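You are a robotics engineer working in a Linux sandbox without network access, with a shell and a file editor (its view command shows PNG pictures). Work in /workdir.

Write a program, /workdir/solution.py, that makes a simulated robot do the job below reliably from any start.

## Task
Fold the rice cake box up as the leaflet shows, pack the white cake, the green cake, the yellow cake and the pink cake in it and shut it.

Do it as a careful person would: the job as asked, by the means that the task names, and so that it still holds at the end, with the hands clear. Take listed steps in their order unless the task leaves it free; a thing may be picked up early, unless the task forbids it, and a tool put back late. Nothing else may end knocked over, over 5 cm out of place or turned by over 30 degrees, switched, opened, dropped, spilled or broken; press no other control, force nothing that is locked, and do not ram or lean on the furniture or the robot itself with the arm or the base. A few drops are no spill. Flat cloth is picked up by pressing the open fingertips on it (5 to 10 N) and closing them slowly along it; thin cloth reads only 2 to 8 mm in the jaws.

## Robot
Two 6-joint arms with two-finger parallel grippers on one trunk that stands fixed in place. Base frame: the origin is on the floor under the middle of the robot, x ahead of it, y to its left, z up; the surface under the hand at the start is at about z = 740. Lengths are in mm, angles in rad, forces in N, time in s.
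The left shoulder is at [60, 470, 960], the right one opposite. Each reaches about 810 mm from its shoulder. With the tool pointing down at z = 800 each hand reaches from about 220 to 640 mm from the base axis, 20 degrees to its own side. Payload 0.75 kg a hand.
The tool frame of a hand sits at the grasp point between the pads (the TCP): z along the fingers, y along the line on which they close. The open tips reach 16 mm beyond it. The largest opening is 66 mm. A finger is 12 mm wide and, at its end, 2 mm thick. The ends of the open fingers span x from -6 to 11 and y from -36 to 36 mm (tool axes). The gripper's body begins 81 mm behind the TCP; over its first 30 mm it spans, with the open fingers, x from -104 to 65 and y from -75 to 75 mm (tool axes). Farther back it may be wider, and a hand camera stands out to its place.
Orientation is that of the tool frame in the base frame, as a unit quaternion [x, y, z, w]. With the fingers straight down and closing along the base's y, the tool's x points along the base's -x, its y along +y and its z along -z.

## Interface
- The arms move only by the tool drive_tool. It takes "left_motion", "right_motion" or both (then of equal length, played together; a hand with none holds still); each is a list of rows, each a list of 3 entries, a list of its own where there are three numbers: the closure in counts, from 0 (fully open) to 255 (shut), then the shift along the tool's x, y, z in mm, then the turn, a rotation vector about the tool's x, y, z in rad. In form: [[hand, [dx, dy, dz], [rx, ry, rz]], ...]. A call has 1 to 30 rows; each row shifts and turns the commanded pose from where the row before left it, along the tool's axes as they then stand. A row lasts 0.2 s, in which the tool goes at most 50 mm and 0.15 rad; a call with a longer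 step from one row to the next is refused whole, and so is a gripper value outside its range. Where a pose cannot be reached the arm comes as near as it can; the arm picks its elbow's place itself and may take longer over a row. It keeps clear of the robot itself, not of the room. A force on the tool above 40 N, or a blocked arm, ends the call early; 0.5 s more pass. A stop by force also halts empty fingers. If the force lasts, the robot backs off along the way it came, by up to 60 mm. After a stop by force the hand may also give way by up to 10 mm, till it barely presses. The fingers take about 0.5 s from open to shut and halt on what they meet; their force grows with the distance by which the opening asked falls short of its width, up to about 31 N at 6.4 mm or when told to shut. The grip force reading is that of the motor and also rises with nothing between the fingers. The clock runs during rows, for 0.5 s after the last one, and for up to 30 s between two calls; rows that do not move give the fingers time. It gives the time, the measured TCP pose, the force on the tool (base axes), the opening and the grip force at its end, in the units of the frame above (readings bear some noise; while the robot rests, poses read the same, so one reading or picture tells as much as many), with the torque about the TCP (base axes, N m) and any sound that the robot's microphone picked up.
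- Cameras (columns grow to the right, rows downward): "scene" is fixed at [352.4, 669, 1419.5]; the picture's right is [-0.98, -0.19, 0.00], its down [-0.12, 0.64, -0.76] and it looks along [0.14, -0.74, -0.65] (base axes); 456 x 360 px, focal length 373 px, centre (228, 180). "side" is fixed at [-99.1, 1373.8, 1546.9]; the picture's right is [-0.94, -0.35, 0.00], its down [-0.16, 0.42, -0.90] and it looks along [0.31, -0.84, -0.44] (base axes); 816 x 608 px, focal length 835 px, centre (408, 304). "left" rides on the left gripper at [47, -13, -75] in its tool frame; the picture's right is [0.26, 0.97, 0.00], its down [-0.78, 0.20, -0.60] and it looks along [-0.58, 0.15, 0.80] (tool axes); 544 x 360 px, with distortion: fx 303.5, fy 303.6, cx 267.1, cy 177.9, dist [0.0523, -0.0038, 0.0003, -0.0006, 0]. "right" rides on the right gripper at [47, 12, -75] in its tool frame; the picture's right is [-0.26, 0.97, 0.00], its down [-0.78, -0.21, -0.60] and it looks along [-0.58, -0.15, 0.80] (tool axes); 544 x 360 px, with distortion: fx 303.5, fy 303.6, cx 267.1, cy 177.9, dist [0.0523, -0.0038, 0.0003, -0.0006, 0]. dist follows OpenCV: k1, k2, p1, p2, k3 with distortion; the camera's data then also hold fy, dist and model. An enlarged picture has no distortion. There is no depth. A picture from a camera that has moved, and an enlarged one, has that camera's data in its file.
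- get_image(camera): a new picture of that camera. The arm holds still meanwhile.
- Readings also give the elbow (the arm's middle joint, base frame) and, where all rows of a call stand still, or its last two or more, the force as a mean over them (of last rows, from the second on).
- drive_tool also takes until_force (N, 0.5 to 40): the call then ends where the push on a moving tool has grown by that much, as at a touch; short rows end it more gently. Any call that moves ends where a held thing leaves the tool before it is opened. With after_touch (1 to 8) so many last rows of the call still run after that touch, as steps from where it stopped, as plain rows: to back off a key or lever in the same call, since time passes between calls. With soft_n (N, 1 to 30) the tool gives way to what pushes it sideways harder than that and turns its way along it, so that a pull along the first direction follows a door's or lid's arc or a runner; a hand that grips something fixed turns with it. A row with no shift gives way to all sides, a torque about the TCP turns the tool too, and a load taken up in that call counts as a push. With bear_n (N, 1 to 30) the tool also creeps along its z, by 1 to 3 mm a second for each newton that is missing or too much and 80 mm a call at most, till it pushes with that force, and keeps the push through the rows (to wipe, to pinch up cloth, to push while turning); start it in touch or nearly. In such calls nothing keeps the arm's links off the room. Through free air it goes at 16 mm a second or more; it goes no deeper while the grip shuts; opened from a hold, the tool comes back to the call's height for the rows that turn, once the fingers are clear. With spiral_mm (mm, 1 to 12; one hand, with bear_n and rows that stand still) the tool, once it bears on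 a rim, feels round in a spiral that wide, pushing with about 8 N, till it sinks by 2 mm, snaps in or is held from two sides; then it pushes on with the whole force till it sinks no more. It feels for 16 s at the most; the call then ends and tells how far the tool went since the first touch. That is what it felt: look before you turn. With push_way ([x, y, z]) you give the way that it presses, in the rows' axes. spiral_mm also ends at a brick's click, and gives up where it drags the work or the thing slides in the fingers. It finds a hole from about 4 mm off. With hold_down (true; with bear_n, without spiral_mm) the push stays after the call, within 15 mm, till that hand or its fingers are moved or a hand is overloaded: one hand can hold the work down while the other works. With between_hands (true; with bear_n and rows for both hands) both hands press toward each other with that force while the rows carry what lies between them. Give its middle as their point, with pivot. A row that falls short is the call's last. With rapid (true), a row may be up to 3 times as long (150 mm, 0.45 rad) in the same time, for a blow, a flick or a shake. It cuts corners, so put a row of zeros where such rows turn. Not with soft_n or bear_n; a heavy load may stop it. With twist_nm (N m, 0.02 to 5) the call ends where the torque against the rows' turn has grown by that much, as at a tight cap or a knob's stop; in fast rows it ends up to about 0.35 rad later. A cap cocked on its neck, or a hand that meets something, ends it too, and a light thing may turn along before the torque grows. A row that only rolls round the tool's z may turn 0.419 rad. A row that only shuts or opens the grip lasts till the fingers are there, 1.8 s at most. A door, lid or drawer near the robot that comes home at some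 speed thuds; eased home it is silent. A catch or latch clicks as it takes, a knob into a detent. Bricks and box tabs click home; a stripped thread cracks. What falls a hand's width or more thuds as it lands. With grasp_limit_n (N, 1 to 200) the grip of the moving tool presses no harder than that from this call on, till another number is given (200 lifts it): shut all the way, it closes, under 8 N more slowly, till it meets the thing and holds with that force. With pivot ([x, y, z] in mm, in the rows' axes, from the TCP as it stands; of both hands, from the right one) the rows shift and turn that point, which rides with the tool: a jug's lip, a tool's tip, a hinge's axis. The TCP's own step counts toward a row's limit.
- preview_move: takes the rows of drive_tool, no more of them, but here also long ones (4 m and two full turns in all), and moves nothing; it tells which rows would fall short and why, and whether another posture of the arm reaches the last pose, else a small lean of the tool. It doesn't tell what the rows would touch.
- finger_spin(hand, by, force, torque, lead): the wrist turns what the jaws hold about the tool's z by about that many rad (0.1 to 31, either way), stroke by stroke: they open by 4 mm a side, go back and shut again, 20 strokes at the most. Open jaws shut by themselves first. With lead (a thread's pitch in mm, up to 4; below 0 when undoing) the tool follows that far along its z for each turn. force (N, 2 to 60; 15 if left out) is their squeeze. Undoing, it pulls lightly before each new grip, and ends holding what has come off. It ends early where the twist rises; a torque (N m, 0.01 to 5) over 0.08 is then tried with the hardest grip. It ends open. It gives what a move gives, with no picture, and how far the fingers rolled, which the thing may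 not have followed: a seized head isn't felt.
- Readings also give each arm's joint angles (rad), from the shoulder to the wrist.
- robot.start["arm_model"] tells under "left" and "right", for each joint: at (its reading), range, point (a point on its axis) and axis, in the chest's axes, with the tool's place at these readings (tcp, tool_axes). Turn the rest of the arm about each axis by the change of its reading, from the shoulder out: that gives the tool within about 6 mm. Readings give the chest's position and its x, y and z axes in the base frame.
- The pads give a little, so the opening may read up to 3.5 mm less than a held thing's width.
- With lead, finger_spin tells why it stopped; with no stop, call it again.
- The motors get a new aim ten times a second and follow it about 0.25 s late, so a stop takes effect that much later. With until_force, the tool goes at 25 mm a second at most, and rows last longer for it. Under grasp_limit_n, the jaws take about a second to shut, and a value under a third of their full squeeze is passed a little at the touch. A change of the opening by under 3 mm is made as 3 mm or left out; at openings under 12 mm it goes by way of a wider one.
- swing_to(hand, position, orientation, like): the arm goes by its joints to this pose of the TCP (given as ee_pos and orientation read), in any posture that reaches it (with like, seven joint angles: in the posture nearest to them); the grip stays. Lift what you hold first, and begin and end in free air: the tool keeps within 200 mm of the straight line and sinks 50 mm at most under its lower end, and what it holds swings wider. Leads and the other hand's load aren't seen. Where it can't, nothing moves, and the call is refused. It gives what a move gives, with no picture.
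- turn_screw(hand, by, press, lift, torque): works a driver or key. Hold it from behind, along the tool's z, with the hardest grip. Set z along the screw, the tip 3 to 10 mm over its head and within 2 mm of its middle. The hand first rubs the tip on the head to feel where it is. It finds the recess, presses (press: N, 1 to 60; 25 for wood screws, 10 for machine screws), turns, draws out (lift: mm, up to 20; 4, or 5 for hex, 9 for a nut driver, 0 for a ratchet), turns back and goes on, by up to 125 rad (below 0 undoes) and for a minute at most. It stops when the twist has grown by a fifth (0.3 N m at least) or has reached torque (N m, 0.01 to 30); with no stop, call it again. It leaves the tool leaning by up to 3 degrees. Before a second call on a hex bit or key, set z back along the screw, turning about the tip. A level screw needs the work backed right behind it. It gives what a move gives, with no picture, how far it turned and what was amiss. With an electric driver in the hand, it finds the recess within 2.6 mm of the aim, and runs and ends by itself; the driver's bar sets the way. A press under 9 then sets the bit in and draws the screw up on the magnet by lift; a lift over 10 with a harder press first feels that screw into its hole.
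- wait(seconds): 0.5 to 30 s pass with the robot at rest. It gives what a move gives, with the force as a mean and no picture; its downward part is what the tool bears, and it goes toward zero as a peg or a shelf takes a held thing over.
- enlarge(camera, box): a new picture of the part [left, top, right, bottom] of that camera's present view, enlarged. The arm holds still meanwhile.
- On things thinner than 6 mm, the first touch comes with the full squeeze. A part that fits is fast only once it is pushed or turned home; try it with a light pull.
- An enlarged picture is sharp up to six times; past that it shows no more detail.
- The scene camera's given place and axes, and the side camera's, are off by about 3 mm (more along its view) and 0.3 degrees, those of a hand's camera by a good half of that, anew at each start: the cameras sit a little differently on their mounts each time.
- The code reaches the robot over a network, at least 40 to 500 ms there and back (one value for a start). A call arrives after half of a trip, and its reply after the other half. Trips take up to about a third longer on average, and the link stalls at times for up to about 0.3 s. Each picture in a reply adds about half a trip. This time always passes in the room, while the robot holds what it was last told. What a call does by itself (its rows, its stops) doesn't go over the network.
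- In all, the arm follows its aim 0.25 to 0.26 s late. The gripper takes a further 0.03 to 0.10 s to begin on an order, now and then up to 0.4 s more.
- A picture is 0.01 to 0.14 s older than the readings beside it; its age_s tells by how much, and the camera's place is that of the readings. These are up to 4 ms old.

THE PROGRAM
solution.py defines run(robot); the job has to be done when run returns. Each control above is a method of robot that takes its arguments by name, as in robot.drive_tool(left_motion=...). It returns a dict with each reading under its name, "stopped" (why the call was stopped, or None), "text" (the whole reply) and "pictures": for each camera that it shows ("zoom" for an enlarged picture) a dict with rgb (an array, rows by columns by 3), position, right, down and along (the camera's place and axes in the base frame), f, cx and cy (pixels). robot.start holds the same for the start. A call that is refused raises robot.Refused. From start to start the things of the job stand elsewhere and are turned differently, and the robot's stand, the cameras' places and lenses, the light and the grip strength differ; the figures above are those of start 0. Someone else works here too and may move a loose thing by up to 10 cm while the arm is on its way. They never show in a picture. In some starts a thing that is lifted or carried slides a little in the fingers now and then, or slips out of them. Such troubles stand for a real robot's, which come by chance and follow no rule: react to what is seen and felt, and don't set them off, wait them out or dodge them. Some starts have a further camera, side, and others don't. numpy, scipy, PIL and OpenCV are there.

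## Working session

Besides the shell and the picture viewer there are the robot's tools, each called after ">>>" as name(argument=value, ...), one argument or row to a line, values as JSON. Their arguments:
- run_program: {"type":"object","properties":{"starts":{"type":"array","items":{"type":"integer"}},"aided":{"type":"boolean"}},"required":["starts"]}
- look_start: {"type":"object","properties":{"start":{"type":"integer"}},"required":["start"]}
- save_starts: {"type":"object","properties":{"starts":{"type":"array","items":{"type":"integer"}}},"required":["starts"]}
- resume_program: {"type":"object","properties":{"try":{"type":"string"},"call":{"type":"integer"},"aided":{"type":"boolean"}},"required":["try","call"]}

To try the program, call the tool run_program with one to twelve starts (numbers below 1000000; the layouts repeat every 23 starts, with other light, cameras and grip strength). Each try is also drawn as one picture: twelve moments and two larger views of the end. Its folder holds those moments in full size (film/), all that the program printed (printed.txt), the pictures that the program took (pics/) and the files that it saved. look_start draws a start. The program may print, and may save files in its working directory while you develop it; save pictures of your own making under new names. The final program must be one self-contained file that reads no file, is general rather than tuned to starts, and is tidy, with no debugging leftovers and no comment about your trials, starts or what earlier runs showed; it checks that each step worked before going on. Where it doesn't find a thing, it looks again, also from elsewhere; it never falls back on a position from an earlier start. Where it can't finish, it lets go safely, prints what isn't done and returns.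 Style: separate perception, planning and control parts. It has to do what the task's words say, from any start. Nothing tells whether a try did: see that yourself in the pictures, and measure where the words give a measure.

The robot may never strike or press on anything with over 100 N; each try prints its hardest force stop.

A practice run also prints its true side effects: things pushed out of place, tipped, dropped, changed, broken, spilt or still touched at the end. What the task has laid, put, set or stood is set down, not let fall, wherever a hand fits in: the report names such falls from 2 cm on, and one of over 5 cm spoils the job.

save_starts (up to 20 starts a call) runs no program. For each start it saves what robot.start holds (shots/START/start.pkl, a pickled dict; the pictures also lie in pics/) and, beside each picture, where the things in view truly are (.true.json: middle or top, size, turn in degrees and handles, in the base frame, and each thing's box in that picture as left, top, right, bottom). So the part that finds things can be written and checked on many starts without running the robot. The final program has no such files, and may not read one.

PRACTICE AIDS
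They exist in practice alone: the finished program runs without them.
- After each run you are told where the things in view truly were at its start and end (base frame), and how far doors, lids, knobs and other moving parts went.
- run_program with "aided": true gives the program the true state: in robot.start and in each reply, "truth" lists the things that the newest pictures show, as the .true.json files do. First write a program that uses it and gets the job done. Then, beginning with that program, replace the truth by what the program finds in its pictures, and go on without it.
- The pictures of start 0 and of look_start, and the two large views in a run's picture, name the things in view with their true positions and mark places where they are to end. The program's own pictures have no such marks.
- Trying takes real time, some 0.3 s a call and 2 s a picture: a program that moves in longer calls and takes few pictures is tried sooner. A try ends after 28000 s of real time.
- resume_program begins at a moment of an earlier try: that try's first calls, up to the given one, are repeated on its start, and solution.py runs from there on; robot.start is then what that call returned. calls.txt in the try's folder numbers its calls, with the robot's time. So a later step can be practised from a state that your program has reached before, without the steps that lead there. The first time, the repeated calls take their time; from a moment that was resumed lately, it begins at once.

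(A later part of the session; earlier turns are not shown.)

```bash
cd /workdir; cat dev/core.py
```

```text
import numpy as np, cv2, pickle, time, re
from boxm import *
from kin import IDX
from scipy.spatial.transform import Rotation as Rot
A=lambda *x: np.array(x,float)
def unit(v): v=np.asarray(v,float); return v/np.linalg.norm(v)
def frame(z,y):
    z=unit(z); y=np.asarray(y,float); y=unit(y-z*(y@z)); return np.column_stack([np.cross(y,z),y,z])
def rot(axis,deg): return rotv(unit(axis)*np.radians(deg))
def logR(R): return Rot.from_matrix(R).as_rotvec()
def inv(T): return pose4(T[:3,:3].T,-T[:3,:3].T@T[:3,3])
def small(x): return pose4(rotv(x[3:]),x[:3])
def about(x,c): R=rotv(x[3:]); return pose4(R,c-R@c+x[:3])
def twists(R,c):
    """world twists [v at origin, w] of shifts along and turns about the axes R through c"""
    return np.vstack([np.c_[R.T,np.zeros((3,3))],np.c_[np.cross(c,R.T),R.T]])
DOWN=frame([0,0,-1],[0,1,0]);TIP=16.
LOG=open('log.txt','a')
def log(*a): print(*[np.round(x,1).tolist() if isinstance(x,np.ndarray) else (round(float(x),2) if isinstance(x,(float,np.floating)) else x) for x in a],file=LOG,flush=True)
class Kin:
    def __init__(s,m,chest):
        s.at=np.array(m['at'])[IDX];s.range=np.array(m['range'])[IDX];s.pt=np.array(m['point'])[IDX]+chest
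        s.ax=np.array(m['axis'])[IDX];s.ax/=np.linalg.norm(s.ax,axis=1)[:,None]
        u,_,vt=np.linalg.svd(np.array(m['tool_axes']).T);s.tool=pose4(u@vt,np.array(m['tcp'])+chest)
    def chain(s,q):
        R=np.eye(3);p=np.zeros(3);pts=np.empty((6,3));axs=np.empty((6,3))
        for i in range(6):
            pts[i]=R@s.pt[i]+p;axs[i]=R@s.ax[i];R=R@rotv(s.ax[i]*(q[i]-s.at[i]));p=pts[i]-R@s.pt[i]
        return pose4(R,p)@s.tool,pts,axs
    def fk(s,q): return s.chain(q)[0]
    def ik(s,T,q,n=30):
        q=np.array(q,float)
        for i in range(n):
            C,p,a=s.chain(q);e=np.r_[T[:3,3]-C[:3,3],200*cv2.Rodrigues(T[:3,:3]@C[:3,:3].T)[0].ravel()];err=np.linalg.norm(e)
            if err<.03: break
            J=np.vstack([np.cross(a,C[:3,3]-p).T,200*a.T]);dq=np.linalg.solve(J.T@J+np.eye(6)*(4+3*err),J.T@e)
            q=np.clip(q+dq*min(1,.4/np.abs(dq).max()),s.range[:,0]+.03,s.range[:,1]-.03)
        return q,err
HANDS=('left','right')
SL={'box':slice(0,6),'ang':slice(6,20),'scene':slice(20,26),'side':slice(26,32)}
for _i,_h in enumerate(HANDS):
    for _j,_k in enumerate(('off','mount','base','local')): SL[_h+_k]=slice(32+24*_i+6*_j,38+24*_i+6*_j)
LOCAL=A(1.2,1.2,1.2,.005,.005,.005)
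ANC=np.array([[j in chain(n) for j in JOINTS] for n in NAMES],float)
class Est:
    def __init__(s,kin):
        s.kin=kin;s.x=np.zeros(80);sd=np.zeros(80);s.lastq={}
        sd[SL['box']]=[30,30,.2,.001,.001,.2];sd[SL['ang']]=.002
        for c in('scene','side'): sd[SL[c]]=[3,3,4,.005,.005,.005]
        for h in HANDS:
            sd[SL[h+'off']]=[.02,.015,.02,.05,.04,.05];sd[SL[h+'mount']]=[1.3,1.3,1.3,.003,.003,.003];sd[SL[h+'base']]=[2,2,2,.004,.004,.002];sd[SL[h+'local']]=LOCAL
        s.P=np.diag(sd**2)
    def box(s):
        b=s.x[:6];return pose4(rotv([b[3],b[4],0])@rotv([0,0,b[5]]),b[:3]+[0,0,740])
    def angles(s): return dict(zip(JOINTS,np.degrees(s.x[SL['ang']])))
    def poses(s): return panel_poses(s.box(),s.angles())
    def reset(s,i,val,sd):
        s.P[i,:]=0;s.P[:,i]=0;s.P[i,i]=sd**2;s.x[i]=val
    def set_box(s,x,y,deg,sd=10,sdeg=3):
        for i,v,d in((0,x,sd),(1,y,sd),(5,np.radians(deg),np.radians(sdeg))): s.reset(i,v,d)
    def loosen(s,mm,deg):
        for i,d in((0,mm),(1,mm),(5,np.radians(deg))): s.P[i,i]+=d*d
    def set_angle(s,n,deg,sd): s.reset(6+JOINTS.index(n),np.radians(deg),np.radians(sd))
    def sd(s,n): i=6+JOINTS.index(n);return np.degrees(np.sqrt(s.P[i,i]))
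    def tool(s,h,q):
        K=s.kin[h];return about(s.x[SL[h+'base']],K.pt[1])@K.fk(q+s.x[SL[h+'off']])@small(s.x[SL[h+'local']])
    def joints(s,h,T,q):
        K=s.kin[h];off=s.x[SL[h+'off']];rg=K.range;K.range=rg+off[:,None]
        q,e=K.ik(inv(about(s.x[SL[h+'base']],K.pt[1]))@T@inv(small(s.x[SL[h+'local']])),q+off);K.range=rg;return q-off,e
    def moved(s,h,q):
        if h in s.lastq:
            rho=np.exp(-np.linalg.norm((q-s.lastq[h])*[1.5,1.5,1.5,.7,.7,.7])/.7);i=SL[h+'local']
            s.x[i]*=rho;s.P[i,:]*=rho;s.P[:,i]*=rho;s.P[i,i]+=np.diag(LOCAL**2*(1-rho**2))
        s.lastq[h]=q
    def place(s,cam):
        """sets cam.T from the state; gives the twists of the camera for every state entry"""
        W=np.zeros((80,6));h=cam.name
        if h in HANDS:
            K=s.kin[h];B=about(s.x[SL[h+'base']],K.pt[1]);T,p,a=K.chain(cam.q+s.x[SL[h+'off']]);T=B@T@small(s.x[SL[h+'local']])
            cam.tool=T;cam.T=T@inv(K.fk(cam.q))@cam.T0@small(s.x[SL[h+'mount']])
            W[SL[h+'off']]=np.c_[np.cross(p,a),a];W[SL[h+'base']]=twists(np.eye(3),K.pt[1]);W[SL[h+'local']]=twists(T[:3,:3],T[:3,3]);W[SL[h+'mount']]=twists(cam.T[:3,:3],cam.T[:3,3])
        else:
            cam.T=cam.T0@small(s.x[SL[h]]);W[SL[h]]=twists(cam.T[:3,:3],cam.T[:3,3])
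        return W
    def jacobian(s,cam,W,poses,k,P,nn):
        px=cam.project(P)[0];g=np.stack([np.sum((cam.project(P+e*.1)[0]-px)*nn,1)*10 for e in np.eye(3)],1);G=np.c_[g,np.cross(P,g)]
        W=-W;W[SL['box']]=twists(np.eye(3),poses['base'][:3,3])
        for i,n in enumerate(JOINTS):
            a=poses[n][:3,:3]@PANELS[n]['axis'];W[6+i]=np.r_[np.cross(tf(poses[n],PANELS[n]['pivot']),a),a]
        J=G@W.T;J[:,SL['ang']]*=ANC[k];return px,J
    def update(s,cams,rounds=7,maxr=45):
        x0=s.x.copy();P0=s.P.copy();P0i=np.linalg.inv(P0);Pc=P0.copy();info={}
        for cam in cams: cam.F=features(cam.rgb)
        for rd in range(rounds):
            ms=[];poses=s.poses();cap=max(2.5,maxr*.55**rd)
            for cam in cams:
                m=s.match(cam,poses,P0,cap)
                if m: ms.append((cam,m))
            if not ms: s.x=x0;return dict(n=0,inl=0,of=0)
            for it in range(4):
                Hs=P0i.copy();b=P0i@(s.x-x0);poses=s.poses();Ts=np.array([poses[n] for n in NAMES]);R=[]
                for cam,m in ms:
                    W=s.place(cam);T=Ts[m['k']];P=np.einsum('nij,nj->ni',T[:,:3,:3],m['loc'])+T[:,:3,3]
                    px,J=s.jacobian(cam,W,poses,m['k'],P,m['nn']);res=np.sum((px-m['tgt'])*m['nn'],1)
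                    sg=np.maximum(m['sg'],m['rg']/4*.75**it);wt=m['w']/(1+(res/sg)**2)**2/sg**2*.5
                    Hs+=(J.T*wt)@J;b+=(J.T*wt)@res;R.append(np.abs(res)/m['sg']);cam.match=dict(m,res=res)
                s.x=s.x-np.linalg.solve(Hs,b)
        for cam in cams: s.place(cam)
        Pn=np.linalg.inv(Hs);s.P=(Pn+Pn.T)/2;R=np.concatenate(R);d=s.x-x0
        return dict(n=len(R),inl=int((R<1.5).sum()),of=sum(m['of'] for c,m in ms),chi=float(np.sqrt(d@P0i@d)))
    def match(s,cam,poses,P0,cap):
        W=s.place(cam);o=outline(cam,poses);Hh,Wd=cam.F.shape[:2]
        px,z=cam.project(o['P']);n=cam.project(o['P']+o['out'])[0]-px;tt=cam.project(o['P']+o['t'])[0]-px;fore=np.linalg.norm(tt,axis=1)
        tt/=fore[:,None]+1e-9;nn=np.c_[-tt[:,1],tt[:,0]];nn*=np.sign(np.sum(nn*n,1))[:,None];scale=cam.f/np.maximum(z,1)
        ok=o['vis']&(o['table']|(o['behind']>8))&(z>30)&(px[:,0]>4)&(px[:,0]<Wd-5)&(px[:,1]>4)&(px[:,1]<Hh-5)&(fore>.25*scale)
        if ok.sum()<5: return None
        k,loc,P,px,nn,tt,tb,scale=[a[ok] for a in(o['k'],o['loc'],o['P'],px,nn,tt,o['table'],scale)]
        _,J=s.jacobian(cam,W,poses,k,P,nn);rg=np.clip(3*np.sqrt(np.einsum('ij,jk,ik->i',J,P0,J))+1.5,2.5,cap);R=int(np.ceil(rg.max()))
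        w=3 if cap>6 else 2;t=np.arange(-R-w,R+w+.1);prof=0
        for a in(-2,0,2):
            g=((px+tt*a)[:,None]+nn[:,None]*t[None,:,None]).astype('f4')
            prof=prof+cv2.remap(cam.F,g[...,0],g[...,1],cv2.INTER_LINEAR,borderMode=cv2.BORDER_REPLICATE)/3
        c=np.cumsum(np.pad(prof,((0,0),(1,0),(0,0))),1);i=np.arange(w,len(t)-w);a=(c[:,i]-c[:,i-w])/w;b=(c[:,i+w+1]-c[:,i+1])/w;t=t[i]
        lit=(a[...,1]>3.9)&(b[...,1]>3.9)
        sc=np.where(tb[:,None],(a-b)[...,0]/.05,np.abs(a-b)[...,1]/.08*((a[...,0]>.02)&(b[...,0]>.02)))*lit
        j=(np.minimum(sc,3+.1*sc)*(1-.35*np.abs(t)/rg[:,None])*(np.abs(t)<=rg[:,None])).argmax(1);r=np.arange(len(j))
        for _ in range(2):
            j=np.clip(j,1,len(t)-2);j=j+np.argmax(np.c_[sc[r,j-1],sc[r,j]+1e-6,sc[r,j+1]],1)-1
        j=np.clip(j,1,len(t)-2);den=sc[r,j-1]-2*sc[r,j]+sc[r,j+1]
        d=t[j]+np.clip(.5*(sc[r,j-1]-sc[r,j+1])/np.where(den<-1e-6,den,-1e9),-1,1);good=sc[r,j]>1
        seen=int(lit[:,len(t)//2].sum())
        if good.sum()<5: return None
        sg=np.hypot(.5,np.where(tb,.3,1.2)*scale)
        return dict(k=k[good],loc=loc[good],nn=nn[good],tgt=(px+nn*d[:,None])[good],rg=rg[good],sg=sg[good],w=np.where(tb,1,.5 if cap<15 else .1)[good],of=seen)
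KP=A(43,265,227,10,37,10)*1000
FRIC=A(5,11,10,4,3,6)*1e-3
def sag(K,q): return np.zeros(6)
class Arm:
    def __init__(s,h,bot):
        s.h=h;r=bot.r;s.cmd=pose4(Rot.from_quat(r[h+'_orientation']).as_matrix(),r[h+'_ee_pos']);s.q=np.array(r[h+'_joint angles'])[IDX]
        s.lead=np.zeros(6);s.bias=np.zeros(6);s.grip=0;s.force=np.zeros(6)
class Bot:
    def __init__(s,robot):
        s.robot=robot;s.r=robot.start;s.n=0;s.shots=[];s.truth=None
        s.kin={h:Kin(robot.start['arm_model'][h],np.array(robot.start['chest position'])) for h in HANDS}
        s.est=Est(s.kin);s.arm={h:Arm(h,s) for h in HANDS}
        s.cams={k:dict({a:b for a,b in v.items() if a!='rgb'},shape=v['rgb'].shape[:2]) for k,v in robot.start['pictures'].items()}
    def __getstate__(s): return {k:({a:b for a,b in v.items() if a!='pictures'} if k=='r' else [] if k=='shots' else v) for k,v in s.__dict__.items() if k!='robot'}
    def mark(s): pickle.dump(s,open(f'state{s.n}.pkl','wb'));log('MARK',s.n,'t',s.r['time_s'])
    def call(s,name,**k):
        r=getattr(s.robot,name)(**k);s.n+=1
        if 'left_ee_pos' in r: s.r=r
        if r.get('truth'): s.truth=r['truth']
        for line in r['text'].split('\n'):
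            if 'sound' in line or 'heard' in line or 'short' in line or 'click' in line: log('   >>',s.n,line)
        return r
    def q(s,h): return np.array(s.r[h+'_joint angles'])[IDX]
    def true(s,h):
        q=s.q(h);return s.est.tool(h,q)
    def tip(s,h): return tf(s.true(h),[0,0,TIP])
    def btip(s,h): return tf(inv(s.est.box()),s.tip(h))
    def aim(s,h):
        T=s.est.tool(h,s.arm[h].q);return tf(T,[0,0,TIP]),T[:3,:3]
    def resync(s,h):
        a=s.arm[h];g=a.grip;s.arm[h]=Arm(h,s);s.arm[h].grip=g
    def drive(s,step=30,turn=.12,hold=0,ff=1.,learn=0,fstep=2.5,keep=False,**k):
        """waypoints (tip, R, grip) in the true base frame"""
        paths={h:k.pop(h) for h in HANDS if h in k};m=max(len(p) for p in paths.values());seq={h:[] for h in paths}
        cur={h:(*s.aim(h),s.arm[h].grip,np.r_[s.arm[h].force,0,0,0][:6]) for h in paths}
        qw={h:s.arm[h].q for h in paths}
        for i in range(m):
            tg={};n=1
            for h,pth in paths.items():
                w=tuple(pth[min(i,len(pth)-1)])+(None,None,None);p0,R0,g0,f0=cur[h];f=f0 if w[3] is None else np.r_[np.zeros(3)+w[3],0,0,0] if np.size(w[3])<6 else np.array(w[3],float)
                p=p0 if w[0] is None else np.array(w[0],float);R=R0 if w[1] is None else w[1];g=g0 if w[2] is None else w[2]
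                q=s.est.joints(h,pose4(R,p-R[:,2]*TIP),qw[h])[0];n=max(n,min(8,int(np.ceil(np.abs(q-qw[h]).max()/(.7 if k.get('rapid') else .22)))));qw[h]=q
                rv=logR(R0.T@R);tg[h]=(p,R,g,rv,f);n=max(n,int(np.ceil(np.linalg.norm((f-f0)[:3])/fstep-1e-3)),int(np.ceil(np.linalg.norm(p-p0)/step-1e-3)),int(np.ceil(np.linalg.norm(rv)/turn-1e-3)))
            for h in paths:
                p0,R0,g0,f0=cur[h];p,R,g,rv,f=tg[h]
                for j in range(1,n+1):
                    Rj=R0@rotv(rv*j/n);seq[h].append((pose4(Rj,p0+(p-p0)*j/n-Rj[:,2]*TIP),int(round(g0+(g-g0)*j/n)),f0+(f-f0)*j/n))
                cur[h]=(p,R,g,f)
        todo={h:seq[h]+seq[h][-1:]*hold for h in paths};s.trace=[]
        while todo[h]:
            plan={}
            for h in paths:
                a=s.arm[h];q,lead,C=a.q,a.lead,a.cmd;plan[h]=[]
                for T,g,f in todo[h][:30]:
                    qn,e=s.est.joints(h,T,q)
                    if e>3: raise RuntimeError(f'unreachable {h} {T[:3,3].round()} {e:.0f} {np.degrees(qn).round()}')
                    if np.abs(qn-q).max()>.5: log('!! joint jump',h,np.degrees(q),np.degrees(qn))
                    lead=lead if keep else np.clip(lead+(qn-q)*3,-FRIC*ff,FRIC*ff);q=qn;N=s.kin[h].fk(q+lead-a.bias-sag(s.kin[h],q)+s.yielding(h,q).T@f/KP);D=inv(C)@N
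                    d=D[:3,3];rv=logR(D[:3,:3]);m=3 if k.get('rapid') else 1;d=d*min(1,49.5*m/(np.linalg.norm(d)+1e-9));rv=rv*min(1,.149*m/(np.linalg.norm(rv)+1e-9))
                    C=C@pose4(rotv(rv),d);plan[h].append(([g,d.tolist(),rv.tolist()],q,lead,C,f))
            N=len(plan[h]);s.trace+=[{h:plan[h][i][1] for h in paths} for i in range(N)]
            r=s.call('drive_tool',**{h+'_motion':[p[0] for p in plan[h]] for h in paths},**k)
            for h in paths:
                a=s.arm[h];row,a.q,a.lead,a.cmd,a.force=plan[h][-1];a.grip=row[0]
                with open('servo.txt','a') as fh: print(int(h=='right'),int(bool(r['stopped'])),int(N==len(todo[h])),*np.r_[a.q,a.lead,a.bias,a.force,s.q(h),sag(s.kin[h],a.q)].round(5),file=fh)
            if r['stopped']:
                log('STOP',s.n,r['stopped'])
                for h in paths:
                    bias=s.arm[h].bias;s.resync(h);s.arm[h].bias=bias
                if 'held thing left' not in r['stopped']: return r
                m=re.search(r'row (\d+)',r['stopped']);N=max(int(m.group(1))-1,1) if m else N-1
            todo={h:todo[h][N:] for h in paths}
        for h in paths:
            if learn: s.learn(h,learn)
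        return r
    def yielding(s,h,q):
        T,p,a=s.kin[h].chain(q+s.est.x[SL[h+'off']]);return np.r_[np.cross(a,tf(T,[0,0,TIP])-p).T,a.T]
    def learn(s,h,gain):
        a=s.arm[h];a.bias=a.bias+gain*(s.q(h)-a.q)
    def settle(s,hs,gain=.8):
        for h in hs:
            a=s.arm[h];e=s.q(h)-a.q;a.bias=a.bias+gain*e;a.lead=np.where(e*a.lead>0,np.where(np.abs(e)>.004,-a.lead,a.lead),a.lead)
        return s.drive(**{h:[(None,)] for h in hs})
    def swing(s,h,tip,R,q0=None):
        a=s.arm[h];q,e=s.est.joints(h,pose4(R,tip-R[:,2]*TIP),a.q if q0 is None else q0);T=s.kin[h].fk(q)
        r=s.call('swing_to',hand=h,position=T[:3,3].tolist(),orientation=Rot.from_matrix(T[:3,:3]).as_quat().tolist(),like=np.insert(q,2,0).tolist())
        s.resync(h);return r
    def show(s,h,tag=''):
        p,R=s.aim(h);T=s.true(h);Rb=s.est.box()[:3,:3]
        log(s.n,tag,h[0],'tip',s.btip(h),'err',Rb.T@(s.tip(h)-p),'F',Rb.T@np.array(s.r.get(h+'_mean force',s.r[h+'_wrist_force'])),'gap',s.r[h+'_finger_gap'],'q',np.degrees(s.q(h)).round().astype(int).tolist())
    def picture(s,name,centre=None,half=170):
        if centre is None: pic=s.call('get_image',camera=name)['pictures'][name]
        else:
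            c=s.cams[name];d=np.asarray(centre,float)-c['position'];z=d@c['along']
            x=c['cx']+c['f']*(d@c['right'])/z;y=c['cy']+c['f']*(d@c['down'])/z;H,W=c['shape'];w=min(W/2,c['f']*half/z);h=w*H/W
            x=np.clip(x,w,W-w);y=np.clip(y,h,H-h)
            pic=s.call('enlarge',camera=name,box=[int(round(v)) for v in(x-w,y-h,x+w,y+h)])['pictures']['zoom']
        return s.camera(name,pic)
    def camera(s,name,pic):
        cam=Cam(pic);cam.name=name;cam.n=s.n
        if name in HANDS: cam.q=s.q(name);s.est.moved(name,cam.q)
        return cam
    def look(s,*names,half=170,at=(0,0,20),fit=True,tag=''):
        cams=[s.picture(n,None if n in HANDS else tf(s.est.box(),at),half) for n in names]
        pickle.dump(dict(est=s.est,cams=cams,truth=s.truth),open(f'look{s.n}.pkl','wb'))
        res=s.est.update(cams) if fit else None
        for c in cams:
            s.est.place(c);im=draw(c,s.est.poses()) if fit else c.rgb;cv2.imwrite(f'v{c.n:03d}_{c.name}.png',im[...,::-1])
        b=s.est.x;msg=[s.n,tag,names,res and {k:round(v,1) for k,v in res.items()},'box',A(b[0],b[1],np.degrees(b[5]))] if fit else [s.n,tag]
        if s.truth:
            try:
                c,yaw,tilt,ang=truth_state(s.truth['things'] if isinstance(s.truth,dict) else s.truth);e=s.est.angles()
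                msg+=['TRUE',c,yaw,tilt,' '.join(f'{n}={a:.0f}'+(f'({e[n]:.0f})' if fit else '') for n,a in ang.items() if abs(a)>.6 or abs(e[n])>2)]
            except KeyError: pass
        log(*msg);return res
    def W(s,*p): return tf(s.est.box(),p)
    def D(s,*d): return s.est.box()[:3,:3]@A(*d)
def load(robot,path):
    b=pickle.load(open('/workdir/runs/'+path,'rb'));b.robot=robot;b.n=0;return b

def arc(b,hinge,out,pts):
    """points (angle, radius) round a hinge point, box frame -> world"""
    return [b.W(*(A(*hinge)+r*(np.cos(np.radians(t))*A(*out)+np.sin(np.radians(t))*A(0,0,1)))) for t,r in pts]
def hand_spheres(h,grip):
    """x,y,z,r in the tool frame"""
    g=33*(1-grip/255);S=[]
    for s in(1,-1):
        for d,xs,r in((3,(-3,3),2.5),(12,(-5,5),4),(24,(-6,6),6.5),(38,(-8,8),8.5),(54,(-11,13),10.5),(72,(-14,2,21),11),(88,(-10,14),11)):
            for x in xs: S.append((x,s*(g+d*.078+r-(1.5 if d<20 else .5)),TIP-d,r))
        for y in(20,42,63):
            S+=[(x,s*y,z,12) for x,z in((-8,-89),(12,-89),(-12,-104),(18,-104))]
    S+=[(47,-13 if h=='left' else 13,-75,14),(33,-13 if h=='left' else 13,-85,8),(0,0,-98,24),(-8,0,-128,30),(-8,0,-155,30),(-48,0,-128,16),(0,0,-190,33)]
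    S+=[(x,y,z,17) for y in(-9,9) for x,z in((-72,-108),(-90,-116),(-66,-128),(-84,-134))]
    return np.array(S,float)
def body(b,h,q,grip):
    K=b.kin[h];T,p,a=K.chain(q+b.est.x[SL[h+'off']]);S=hand_spheres(h,grip)
    fore=p[2]+(p[4]-p[2])*np.linspace(0,1,9)[:,None]
    return np.r_[tf(T,S[:,:3]),fore],np.r_[S[:,3],np.full(9,33.)]
def box_gap(P,lo,hi):
    d=np.maximum(np.maximum(lo-P,P-hi),0);return np.linalg.norm(d,axis=1)+np.minimum(np.maximum(lo-P,P-hi).max(1),0)
def gaps(b,h,q,grip,oq=None):
    P,r=body(b,h,q,grip);o='left' if h=='right' else 'right';Q,rq=body(b,o,b.arm[o].q if oq is None else oq,b.arm[o].grip)
    return dict(stand=(box_gap(P,A(-400,-600,793),A(180,600,833))-r).min(),table=(P[:,2]-740-r)[r>6].min(),arm=(np.linalg.norm(P[:,None]-Q[None],axis=2)-r[:,None]-rq[None]).min())
def solve(b,h,tip,R):
    K=b.kin[h];T=pose4(R,tip-R[:,2]*TIP);w=tip-R[:,2]*216;d=w-K.pt[1];best=None
    q1=np.arctan2(d[1],d[0])*K.ax[0][2]
    for q6 in(-2,0,2):
        for q4,q5 in((0,.9),(-1,.9),(1,.9),(0,-.5)):
            q,e=b.est.joints(h,T,A(q1,.5,1.4,q4,q5,q6))
            if e<1:
                c=abs(q[3])+(q[4]<0)*1+.1*abs(q[5]-b.arm[h].q[5])
                if best is None or c<best[0]: best=(c,q)
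                if abs(q[3])<2: break
    if best is None: raise RuntimeError(f'no posture {h} {tip.round()}')
    return best[1]
def travel(b,learn=.6,lift=0,**goals):
    """joint-space move; goals: hand=(tip,R,grip)"""
    qs={h:solve(b,h,g[0],g[1]) for h,g in goals.items()}
    for h,g in goals.items():
        if qs[h][4]*b.arm[h].q[4]<0: b.swing(h,g[0],g[1],qs[h])
    n=max(int(np.abs(qs[h]-b.arm[h].q).max()/.1)+1 for h in goals);P={}
    for h,g in goals.items():
        P[h]=[]
        for t in np.linspace(0,1,n+1)[1:]:
            T=b.est.tool(h,b.arm[h].q+(qs[h]-b.arm[h].q)*t);p=tf(T,[0,0,TIP]);p0=b.aim(h)[0]
            p[2]=max(p[2],p0[2]+(g[0][2]-p0[2])*t+lift*np.sin(np.pi*t)**.6);P[h].append((p,T[:3,:3],g[2] if len(g)>2 else None))
    return b.drive(step=45,turn=.14,learn=learn,**P)

def tip_for(b,p,R,grip,side):
    """centre of the tips when the inner edge of finger `side` (+1/-1 along tool y) is at p"""
    return p-R[:,1]*side*33*(1-grip/255)
def polar(b,t,out,rad=0,tan=0):
    t=np.radians(t);o=A(*out);z=A(0,0,1);return b.D(*(rad*(np.cos(t)*o+np.sin(t)*z)+tan*(np.cos(t)*z-np.sin(t)*o)))
```

```bash
cd /workdir; sed -n 1,250p dev/steps.py
```

```text
from core import *
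UP=A(0,0,1)
def closure(gap): return int(round(np.clip(255*(1-gap/66),0,255)))
def wrench(f,at=np.zeros(3)): return np.r_[f,np.cross(at,f)]
def calibrate(b,h,L):
    sh=b.kin[h].pt[1]
    for p,tilt,side,yaw in L:
        p=A(*p);rad=unit((p-sh)*A(1,1,0));tan=np.cross([0,0,1],rad)
        R=rot(tan,-tilt)@rot(rad,side)@rot([0,0,1],yaw)@DOWN
        b.drive(step=45,turn=.14,learn=.7,**{h:[(p,R)]});b.look(h)
class Crease:
    """world frame of a crease: hinge point, outward direction, the hand's choice of y"""
    def __init__(s,b,hinge,out,r,flip=1):
        s.H=b.W(*hinge,1.5);s.o=b.D(*out,0);s.r=r;s.flip=flip;s.pitch=0
    def e(s,t): t=np.radians(t);return np.cos(t)*s.o+np.sin(t)*UP
    def R(s,lean): return frame(-s.e(90+lean),s.flip*s.e(lean))@rot([0,1,0],s.pitch)
def pry(b,h,c,d=12,N=16,S=8,top=40,turn=.07):
    a=c.H-d*c.o+1.5*UP;l0=-1.5;mid=a+33*c.e(l0)
    travel(b,lift=20,**{h:(mid+30*UP,c.R(l0),0)})
    b.drive(learn=.8,**{h:[(mid+8*UP,)]});b.drive(learn=.8,**{h:[(mid+6*UP,)]});b.show(h,'over')
    gap=lambda l:c.r*np.sqrt(1-((1.5+d*np.sin(np.radians(l))+1.5)/c.r)**2)+d*np.cos(np.radians(l))
    pose=lambda l,g:(a+gap(l)/2*c.e(l),c.R(l),g,wrench(-N*UP,-gap(l)/2*c.e(l)))
    b.drive(step=4,fstep=4,**{h:[(mid,),(mid,None,None,wrench(-N*UP,-33*c.o))]});b.show(h,'pressed')
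    b.arm[h].grip=255;b.drive(hold=5,grasp_limit_n=S,**{h:[pose(l0,255)]});b.show(h,'shut')
    b.drive(turn=turn,**{h:[pose(l,255) for l in np.linspace(l0,top,11)[1:]]});b.show(h,'pried')
def fingers(b,h,tag=''):
    tag=(tag,(b.est.box()[:3,:3].T@np.array(b.r[h+'_ft_torque'])*1000).round().astype(int).tolist())
    T=inv(b.est.box())@b.true(h);g=b.r[h+'_finger_gap']
    log(b.n,tag,'+',tf(T,[0,g/2,TIP]),'-',tf(T,[0,-g/2,TIP]),'gap',g,'grip',b.r[h+'_grip_force'],'F',b.est.box()[:3,:3].T@np.array(b.r.get(h+'_mean force',b.r[h+'_wrist_force'])))
def retruth(b,cam='side',**k):
    b.look(cam,fit=False,**k);c,yaw,_,ang=truth_state(b.truth['things'] if isinstance(b.truth,dict) else b.truth)
    e=b.est;d=np.radians(yaw)-e.x[5];e.set_box(c[0],c[1],yaw,2,1)
    for n,a in ang.items(): e.set_angle(n,a,1)
    return e.angles()
def overfold(b,h,c,t0,top,depth=14,start=48,back=90):
    edge=lambda t:c.H+c.r*c.e(t)
    R=c.R(start-90);n=c.e(start-90);g=30
    depth=min(depth,(c.r*np.sin(np.radians(t0))-4)/np.sin(np.radians(start-4.5)))
    B=edge(t0)+1.5*c.e(t0-90)-depth*c.e(start-4.5)
    mid=B+2.5*n-g/2*n
    travel(b,lift=10,**{h:(mid+25*c.e(start)+10*UP,R,closure(g))})
    b.drive(learn=.8,**{h:[(mid+14*c.e(start),)]});b.drive(step=8,hold=1,**{h:[(mid,)]});fingers(b,h,'under')
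    g1=3+depth*np.tan(np.radians(start-t0))*.8
    b.drive(step=6,**{h:[(B-g1/2*n,None,closure(g1+4))]})
    rp=c.r-depth;b.arm[h].grip=255
    b.drive(step=6,grasp_limit_n=8,hold=2,**{h:[(edge(t)-depth*c.e(start),) for t in np.linspace(t0,start,5)[1:]]});fingers(b,h,'pinched')
    b.look('side',at=tf(inv(b.est.box()),c.H),half=90,fit=False)
    b.drive(turn=.149,grasp_limit_n=20,hold=1,**{h:[(c.H+rp*c.e(t),c.R(t-90)) for t in np.linspace(start,top,12)[1:]]});fingers(b,h,'over')
    b.look('side',at=tf(inv(b.est.box()),c.H),half=90,fit=False)
    b.drive(turn=.149,**{h:[(c.H+rp*c.e(t),c.R(t-90)) for t in np.linspace(top,back,7)[1:]]});fingers(b,h,'back')
    b.arm[h].grip=closure(25);b.drive(hold=1,**{h:[(None,)]});b.drive(learn=.7,**{h:[(c.H+(c.r+25)*c.e(back),)]})
def radial(b,h,p): return unit((p-b.kin[h].pt[1])*A(1,1,0))
def leaning(b,h,p,tilt,flip=1):
    rad=radial(b,h,p);tan=np.cross(UP,rad);t=np.radians(tilt)
    return frame(np.sin(t)*rad-np.cos(t)*UP,flip*tan)
def hold_base(b,h,u,v,tilt=30,N=14,grip=0):
    p=b.W(u,v,3+1.5+5.5*np.sin(np.radians(tilt)));R=leaning(b,h,p,tilt)
    travel(b,lift=20,**{h:(p+60*UP,R,grip)})
    b.drive(learn=.8,**{h:[(p+10*UP,)]})
    b.drive(step=5,fstep=4,**{h:[(p-1.5*UP,),(None,None,None,-N*UP)]});b.show(h,'holding')
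def let_go(b,h,up=70):
    p=b.tip(h);b.drive(fstep=8,**{h:[(p,None,None,0),(p+up*UP,)]})
def truth_ang(b): return truth_state(b.truth['things'] if isinstance(b.truth,dict) else b.truth)[3]
def carry(b,x,y,deg,h='left',wall='sideL',u=0):
    s=1 if wall=='sideL' else -1;c=Crease(b,(u,86.5*s),(0,s),49.3,s);t=b.est.angles()[wall];p=c.H+28*c.e(t);R=c.R(t-90)
    travel(b,lift=15,**{h:(c.H+75*c.e(t),R,closure(40))});b.drive(learn=.8,**{h:[(c.H+58*c.e(t),)]});b.drive(step=15,learn=.6,**{h:[(p,)]})
    b.arm[h].grip=255;b.drive(hold=4,grasp_limit_n=25,**{h:[(None,)]});fingers(b,h,'pinched')
    B=b.est.box();X=b.est.x;x0=A(X[0],X[1],np.degrees(X[5]));G=inv(B)@pose4(R,p);W=[]
    for k in np.linspace(0,1,9)[1:]:
        T=box_T(*(x0+k*(A(x,y,deg)-x0)))@G;W.append((T[:3,3]+2*UP,T[:3,:3]))
    G0=inv(b.true(h))@B
    b.drive(step=15,turn=.07,learn=.8,**{h:W});b.drive(hold=1,**{h:[(T[:3,3],)]})
    B=b.true(h)@G0;b.est.set_box(B[0,3],B[1,3],np.degrees(np.arctan2(B[1,0],B[0,0])),5,3)
    b.arm[h].grip=closure(40);b.drive(hold=1,**{h:[(None,)]});b.drive(learn=.6,**{h:[(T[:3,3]+60*UP,)]})
def pry2(b,h,c,N=18,S=13,top=32,turn=.05):
    d=min(14,62-c.r);a=c.H-d*c.o+1.5*UP;l0=-2;mid=a+33*c.e(l0)
    travel(b,lift=20,**{h:(mid+35*UP,c.R(l0),0)})
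    b.drive(learn=.8,**{h:[(mid+8*UP,)]});b.drive(learn=.8,**{h:[(mid+6*UP,)]})
    gap=lambda l:c.r*np.sqrt(1-((3+d*np.sin(np.radians(l)))/c.r)**2)+d*np.cos(np.radians(l))
    pose=lambda l,g,n=N,k=1:(a+gap(l)/2*c.e(l),c.R(l),g,wrench(-n*UP,-k*gap(l)/2*c.e(l)))
    b.drive(step=4,fstep=4,**{h:[(mid,),(mid,None,None,wrench(-10*UP,-10*c.o))]})
    b.arm[h].grip=255;b.drive(hold=4,grasp_limit_n=4,**{h:[pose(l0,255,10,.3)]});fingers(b,h,'touch')
    b.drive(fstep=4,**{h:[pose(l0,255,N,.8)]})
    b.drive(hold=2,grasp_limit_n=S,**{h:[pose(l0,255,N,.8)]});fingers(b,h,'shut')
    b.drive(turn=turn,**{h:[pose(l,255) for l in np.linspace(l0,top,11)[1:]]});fingers(b,h,'pried');held=b.r[h+'_finger_gap']>c.r-6
    b.arm[h].grip=0;p,R=b.tip(h),b.true(h)[:3,:3]
    b.drive(fstep=8,**{h:[(p,R,0,0),(p+8*UP+4*c.o,),(p+40*UP+10*c.o,c.R(10))]});return held
def sweep(b,h,c,t0,top,lean=10,push=3):
    R=c.R(-lean);f=c.e(90-lean-4.5);mid=lambda B:B-33*c.e(-lean)
    def tip(t,depth=12):
        C=c.H+c.r*c.e(t)+1.5*c.e(t-90)
        if t>=85.5-lean: return C-depth*c.e(t)
        return C-min(depth,(C[2]-740.5)/f[2])*f
    p0=tip(t0)
    travel(b,lift=15,**{h:(mid(p0+7*c.o+25*UP),R,0)});b.drive(learn=.8,**{h:[(mid(p0+7*c.o+5*UP),)]})
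    low=(p0[2]<743)*3*UP
    b.drive(step=4,hold=1,**{h:[(mid(p0+6*c.o),None,None,-low),(mid(p0),None,None,-low),(None,None,None,-push*c.o-low)]});fingers(b,h,'engaged')
    s0=np.linalg.norm(c.H+c.r*c.e(t0)+1.5*c.e(t0-90)-p0)
    T=np.arange(t0+8,top+7.9,8).clip(0,top);W=[]
    for t in T:
        w=np.clip((50-t)/25,0,1);F=-push*w*c.e(t)+1.5*c.e(t+90)
        W.append((mid(tip(t,s0+(12-s0)*np.clip((t-25)/35,0,1))),None,None,F))
    b.drive(step=9,hold=2,**{h:W});fingers(b,h,'over');b.look('scene',at=tf(inv(b.est.box()),c.H),half=110,fit=False)
    b.drive(step=20,**{h:[(mid(tip(t)),None,None,0) for t in (min(top,130),90)]+[(mid(c.H+c.r*c.e(55)+10*c.o),),(mid(c.H+c.r*c.e(55)+10*c.o+35*UP),)]})
sind=lambda a:np.sin(np.radians(a));cosd=lambda a:np.cos(np.radians(a))
def clamp_angle(r,d,l): return 94.5+l+np.degrees(np.arcsin(np.clip((d*cosd(l+4.5)-1.5*sind(l+4.5)-1.2)/r,-1,1)))
def clamp_gap(r,d,l):
    t=min(clamp_angle(r,d,l),175);return (d*sind(t)+1.5*cosd(t)+1.5)/max(sind(t-l),.3)
def path_cost(b,h,poses):
    try: q=solve(b,h,*poses[0])
    except RuntimeError: return 1e3
    Q=[]
    for p,R in poses:
        q,e=b.est.joints(h,pose4(R,p-R[:,2]*TIP),q);Q.append(q)
        if e>1: return 1e3
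    Q=np.degrees(Q);return max(0,25-np.abs(Q[:,4]).min())*3+max(0,35-Q[:,2].min())*2
def choose_pitch(b,h,c,poses):
    cost={}
    for c.pitch in (0,8,-8,16,-16,24,-24): cost[c.pitch]=path_cost(b,h,poses())+abs(c.pitch)
    c.pitch=min(cost,key=cost.get);log('pitch',c.pitch,cost[c.pitch])
def fold(b,h,c,t0,target=160,lmax=45,dmax=42):
    r=c.r;d=min(dmax,62-r*cosd(t0));a=c.H-d*c.o+1.5*UP;l0=-2 if t0<12 else 0;mid=a+33*c.e(l0)
    L=next((l for l in range(15,lmax) if clamp_angle(r,d,l)>=target),lmax)
    choose_pitch(b,h,c,lambda:[(a+(33-l*.3)*c.e(l),c.R(l)) for l in np.linspace(0,L,8)]);a=a+5.5*abs(sind(c.pitch))*UP;mid=a+33*c.e(l0)
    S=13 if t0<3 else 8;N=18 if t0<3 else 13
    pose=lambda l,g,grip=255,n=N,k=1:(a+g/2*c.e(l),c.R(l),grip,wrench(-n*UP,-k*g/2*c.e(l)))
    top=max(r*sind(t0),10)+12
    travel(b,lift=15,**{h:(mid+(top+10)*UP,c.R(l0),0)})
    b.drive(learn=.8,**{h:[(mid+top*UP,)]});b.drive(learn=.8,step=15,**{h:[(mid+6*UP,)]})
    b.drive(step=4,fstep=4,**{h:[(mid,),pose(l0,66,0,10,.3 if t0<12 else 1)]})
    if t0<42:
        s=(r*sind(t0)-1.5*cosd(t0)-1.5)-(d+r*cosd(t0))*sind(l0)
        stuck=lambda l:d*cosd(l)+np.sqrt(max(r*r-(s+1.5*cosd(l)+d*sind(l))**2,0))-s*.08
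        b.arm[h].grip=255;b.drive(hold=3,grasp_limit_n=4,**{h:[pose(l0,stuck(l0),255,10,.3 if t0<12 else 1)]});fingers(b,h,'touch')
        b.drive(fstep=4,**{h:[pose(l0,stuck(l0),k=.8)]})
        ls=np.linspace(l0,L,5)
        for la,lb in zip(ls,ls[1:]):
            g=b.r[h+'_finger_gap'];closed=g<stuck(la)-8
            if closed and t0<15: break
            model=(lambda l:clamp_gap(r,d,l)+(g-clamp_gap(r,d,la))*(lb-l)/(lb-la)) if closed else stuck
            b.drive(turn=.06,grasp_limit_n=S,**{h:[pose(l,model(l)) for l in np.linspace(la,lb,4)[1:]]});fingers(b,h,f'l={lb:.0f} stuck {stuck(lb):.0f} clamp {clamp_gap(r,d,lb):.0f}')
    else:
        ge=clamp_gap(r,d,L);K=14
        b.drive(turn=.1,grasp_limit_n=10,**{h:[pose(L*min(1,k/K/.6),66+(ge-66)*k/K,closure(66+(ge-66)*k/K)) for k in range(1,K+1)]});fingers(b,h,f'd={d:.0f} L={L} ge={ge:.0f}')
        b.arm[h].grip=255;b.drive(hold=1,**{h:[(None,)]});fingers(b,h,'clamp')
    b.look('scene',at=tf(inv(b.est.box()),c.H),half=110,fit=False)
    l=np.degrees(np.arctan2(b.aim(h)[1][:,1]@UP*c.flip,b.aim(h)[1][:,1]@c.o*c.flip));g=b.r[h+'_finger_gap']
    b.drive(turn=.149,fstep=8,grasp_limit_n=200,**{h:[pose(l*(1-k),g+(66-g)*k,closure(g+(66-g)*k),8) for k in np.linspace(0,1,8)[1:]]+[(mid+4*UP+2*c.o,c.R(0),0,0),(mid+(r+20)*UP+6*c.o,)]})
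def ear(b,name,top=158,h='left',rho=45,back=95):
    P=b.est.poses();s=1 if name[-1]=='L' else -1;f=-1 if name[0]=='f' else 1;S=P['side'+name[-1]]
    up=S[:3,1]*s;n=S[:3,2];H=tf(S,[f*78.2,s*(86.5+30),1.5]);a0=b.est.angles()[name]
    e=lambda a:f*S[:3,0]*cosd(a)+n*sind(a)
    best=None
    for flip in(1,-1):
        poses=[(H+rho*e(a),frame(-up,flip*e(a+90))) for a in np.linspace(a0,top,12)]
        c=path_cost(b,h,poses)
        if c<1e3: c+=np.abs(solve(b,h,*poses[0])-b.arm[h].q)[5]
        if best is None or c<best[0]: best=(c,flip)
    flip=best[1];pose=lambda a,z=0:(H+rho*e(a)+z*up,frame(-up,flip*e(a+90)))
    travel(b,lift=10,**{h:(*pose(a0,45),closure(36))});b.drive(learn=.8,**{h:[pose(a0,28)]});b.drive(step=15,learn=.6,**{h:[pose(a0)]})
    b.arm[h].grip=255;b.drive(hold=2,grasp_limit_n=200,**{h:[(None,)]});g=b.r[h+'_finger_gap']
    b.drive(turn=.149,hold=1,**{h:[pose(a) for a in np.linspace(a0,top,22)[1:]]});b.show(h,f'{name} gap {g}')
    b.look('scene',at=tf(inv(b.est.box()),H),half=130,fit=False)
    b.drive(turn=.149,**{h:[pose(a) for a in np.linspace(top,back,9)[1:]]})
    b.arm[h].grip=closure(30);b.drive(learn=.6,**{h:[(None,),(None,),pose(back,45)]})
class Grasp:
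    """the left hand pinching the left wall"""
    def __init__(s,b,u=10,h='left',upright=90):
        s.b=b;s.h=h;c=Crease(b,(u,86.5),(0,1),49.3);t=b.est.angles()['sideL']
        travel(b,lift=15,**{h:(c.H+75*c.e(t),c.R(t-90),closure(40))});b.drive(learn=.8,**{h:[(c.H+58*c.e(t),)]});b.drive(step=15,learn=.6,**{h:[(c.H+26*c.e(t),)]})
        b.arm[h].grip=255;b.drive(hold=2,grasp_limit_n=200,**{h:[(None,)]});b.drive(**{h:[(c.H+26*c.e(upright),c.R(upright-90))]});fingers(b,h,'pinched')
        s.G=inv(b.est.box())@pose4(c.R(upright-90),c.H+26*c.e(upright));b.est.set_angle('sideL',upright,2)
    def at(s,B,lift=0): T=B@s.G;return (T[:3,3]+lift*UP,T[:3,:3])
    def pitched(s,deg): return s.at(s.b.est.box()@about(A(0,0,0,0,np.radians(deg),0),A(81.5,0,0)))
    def move(s,*goal):
        b=s.b;X=b.est.x;x0=A(X[0],X[1],np.degrees(X[5]));G0=inv(b.true(s.h))@b.est.box()
        b.drive(step=15,turn=.07,learn=.8,**{s.h:[s.at(box_T(*(x0+k*(A(*goal)-x0))),1.5) for k in np.linspace(0,1,5)[1:]]});b.drive(hold=1,**{s.h:[s.at(box_T(*goal))]})
        B=b.true(s.h)@G0;b.est.set_box(B[0,3],B[1,3],np.degrees(np.arctan2(B[1,0],B[0,0])),4,2)
    def release(s):
        b=s.b;h=s.h;b.arm[h].grip=closure(36);b.drive(learn=.6,**{h:[(None,),(None,),(b.aim(h)[0]+60*UP,)]})
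def front_pose(b,u,z,lam,g,p,v,finger):
    y=b.D(cosd(lam),0,sind(lam));zt=b.D(sind(lam),0,-cosd(lam))*cosd(p)+b.D(0,1,0)*sind(p)
    return (b.W(u,v,z+5.5*sind(p))-finger*g/2*y,frame(zt,-y),closure(g))
def front1(b,G,p=15,v=-42,h='right'):
    P=lambda u,z,lam=10,g=66:front_pose(b,u,z,lam,g,p,v,-1)
    b.drive(hold=1,turn=.05,left=[G.pitched(5)])
    travel(b,lift=10,right=P(-198,70));b.drive(learn=.8,right=[P(-198,20)]);b.drive(learn=.5,right=[P(-196,8)]);b.look('side',at=(-120,0,20),half=130,fit=False)
    b.drive(step=6,right=[P(-183,12),P(-173,29),P(-158,50)],left=[G.pitched(5),G.pitched(3),G.pitched(0)]);b.look('side',at=(-120,0,20),half=130,fit=False)
    b.drive(step=10,right=[P(-138,64,14),P(-110,72,18,56),P(-80,72,22,46),P(-58,62,25,40),P(-48,52,25,40)]);fingers(b,h);b.look('side',at=(-80,0,20),half=130,fit=False)
    b.drive(step=20,right=[P(-58,66,25,40),P(-90,80,22,46),P(-145,80,15),P(-150,115,15)])
def front2(b,p=15,v=-42,h='right'):
    P=lambda u,z,lam,g:front_pose(b,u,z,lam,g,p,v,1)
    b.drive(learn=.8,right=[P(-145,115,22,45),P(-145,66,22,45)])
    b.drive(step=10,right=[P(-100,68,22,45),P(-70,66,22,45),P(-48,57,18,45)]);fingers(b,h);b.look('side',at=(-80,0,20),half=130,fit=False)
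    b.drive(step=5,hold=1,right=[P(-46,44,14,40),P(-51,30,8,33.5)]);fingers(b,h);b.look('side',at=(-80,0,20),half=130,fit=False)
    b.drive(step=4,hold=1,right=[P(-60,20,3,24),P(-70,16,0,13.5)]);fingers(b,h);b.look('side',at=(-80,0,20),half=130,fit=False)
    b.arm[h].grip=255;b.drive(hold=3,right=[(None,)]);fingers(b,h);b.look('side',at=(-80,0,20),half=130,fit=False)
    b.arm[h].grip=closure(40);b.drive(hold=2,right=[(None,)]);T=b.aim(h);b.drive(right=[(T[0]-70*T[1][:,2],)])
def regrasp(b,h='left'):
    G=Grasp.__new__(Grasp);G.b=b;G.h=h;p,R=b.aim(h);G.G=inv(b.est.box())@pose4(R,p);return G
def ev(t): return A(-cosd(t),sind(t))
def front1(b,G,p=17,v=-42,h='right',see=True):
    P=lambda q,lam=10,g=66:front_pose(b,*q,lam,g,p,v,-1)
    look=lambda:see and b.look('side',at=(-100,0,30),half=140,fit=False)
    H=A(-81.8,1.5);T=A(-81.8,50.5);I=A(-74.7,50.5)
    b.drive(hold=1,turn=.05,left=[G.pitched(8)])
    travel(b,lift=10,right=P((-198,70)));b.drive(learn=.8,right=[P((-196,22))]);b.drive(learn=.5,right=[P((-190,9))])
    def at(t):
        lam=np.interp(t,(31,61),(10,24));return P(H+105*ev(t)-(30-t/25)*ev(85.5-lam)+1.5*ev(t-90),lam,np.interp(t,(37,61),(66,46)))
    b.drive(step=6,right=[P((-178,9)),at(21),at(25)],left=[G.pitched(8),G.pitched(3),G.pitched(0)]);look()
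    b.drive(step=10,right=[at(t) for t in range(31,62,6)]);look()
    b.drive(step=10,right=[P(H+78*ev(t),24,46) for t in(70,78,86,94)]);look()
    b.drive(step=8,right=[P(T+r*ev(t),24,46) for t,r in((120,31),(135,33),(150,36),(165,39))]);look()
    b.drive(step=8,right=[P(I+r*ev(t),24,46) for t,r in((180,34),(195,35),(205,36))]);fingers(b,h);look()
    b.drive(step=20,right=[P(q,24,46) for q in((-42,52),(-50,68),(-75,80),(-110,76),(-145,72),(-150,115))])
def front2(b,p=21,v=-45,h='right',du=3):
    P=lambda q,lam,g,F=0:(*front_pose(b,q[0]+du,q[1],lam,g,p,v,1),-F*UP)
    look=lambda:b.look('scene',at=(-70,0,25),half=120,fit=False)
    I=A(-74.7,50.5)
    def on(t,lam,F,r=39,slack=2):
        q=I+r*ev(t)+1.5*ev(t-90);return P(q,lam,(q[0]+83.3+slack)/cosd(lam),F)
    b.drive(learn=.8,right=[P((-145,118),22,50),P((-145,72),22,50)])
    b.drive(step=10,right=[P((-110,74),23,56),P((-82,77),25,60),P((-58,75),25,60),P((-44,64),25,62),on(180,22,0,slack=7)])
    b.drive(step=5,hold=1,right=[on(195,17,3),on(210,12,6),on(220,8,6)]);fingers(b,h);look()
    b.drive(step=4,hold=1,right=[on(230,4,5),on(240,0,5),on(248,0,4)]);fingers(b,h);look()
    M=lambda lam,F=0:(P((-70,15),lam,13)[0],P((-70,15),lam,13)[1],255,-F*UP)
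    b.arm[h].grip=255;b.drive(hold=1,right=[M(0,2)]);fingers(b,h)
    b.drive(hold=1,turn=.05,right=[M(8)]);fingers(b,h);look()
    b.drive(hold=1,turn=.05,right=[M(-2,3)]);fingers(b,h);look()
    b.arm[h].grip=closure(40);b.drive(hold=2,right=[(None,None,None,0)]);T=b.aim(h);b.drive(right=[(T[0]-70*T[1][:,2],)])
CREASES={'sideL':((0,86.5),(0,1),49.3),'sideR':((0,-86.5),(0,-1),49.3),'wingL':((221,82),(0,1),41.6),'wingR':((221,-82),(0,-1),41.6),'flap':((283.5,0),(1,0),40.8)}
def crease(b,h,name):
    c=Crease(b,*CREASES[name]);c.name=name;rad=radial(b,h,c.H)
    c.flip=1 if np.cross(rad,c.o)[2]>0 else -1;return c
def over(b,h,name,dd,l0=0,height=62):
    """hover over a crease, look, and give the refreshed crease"""
    c=crease(b,h,name);mid=c.H+(33-dd)*c.o
    travel(b,lift=20,**{h:(mid+height*UP,c.R(l0),0)});b.look(h);return crease(b,h,name)
def pry3(b,h,name,N=19,S=8,top=40,turn=.149):
    r=CREASES[name][2];d=(66-r)*.58;l0=-3.1;c=over(b,h,name,d,l0);a=c.H-d*c.o+1.5*UP;mid=a+33*c.e(l0)
    b.drive(learn=.8,**{h:[(mid+12*UP,c.R(l0))]});b.drive(learn=.8,**{h:[(mid+8*UP,)]})
    gap=lambda l:c.r*np.sqrt(1-((3+d*sind(l))/c.r)**2)+d*cosd(l)
    pose=lambda l,g,n=N,k=1:(a+gap(l)/2*c.e(l),c.R(l),g,wrench(-n*UP,-k*gap(l)/2*c.e(l)))
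    b.drive(step=4,fstep=5,**{h:[(mid,),(mid,None,None,wrench(-N*UP,-13*c.o))]});fingers(b,h,'pressed')
    b.arm[h].grip=255;b.drive(hold=5,grasp_limit_n=S,**{h:[pose(l0,255,N,.45)]});fingers(b,h,f'shut ({gap(l0):.0f})')
    if b.r[h+'_finger_gap']>r:
        n=int(np.ceil(np.radians(top-l0)/turn))
        b.drive(turn=.149,fstep=9,**{h:[pose(l,255,np.interp(l,(10,top),(N,9))) for l in np.linspace(l0,top,n+1)[1:]]});fingers(b,h,f'pried (gap {gap(top):.0f})')
    p,R=b.tip(h),b.true(h)[:3,:3];g=b.arm[h].grip=closure(b.r[h+'_finger_gap']+3)
    b.drive(fstep=8,turn=.149,**{h:[(p+3*UP,R,g,0),(p+25*UP,),(p+60*UP+10*c.o,c.R(10),0)]})
```

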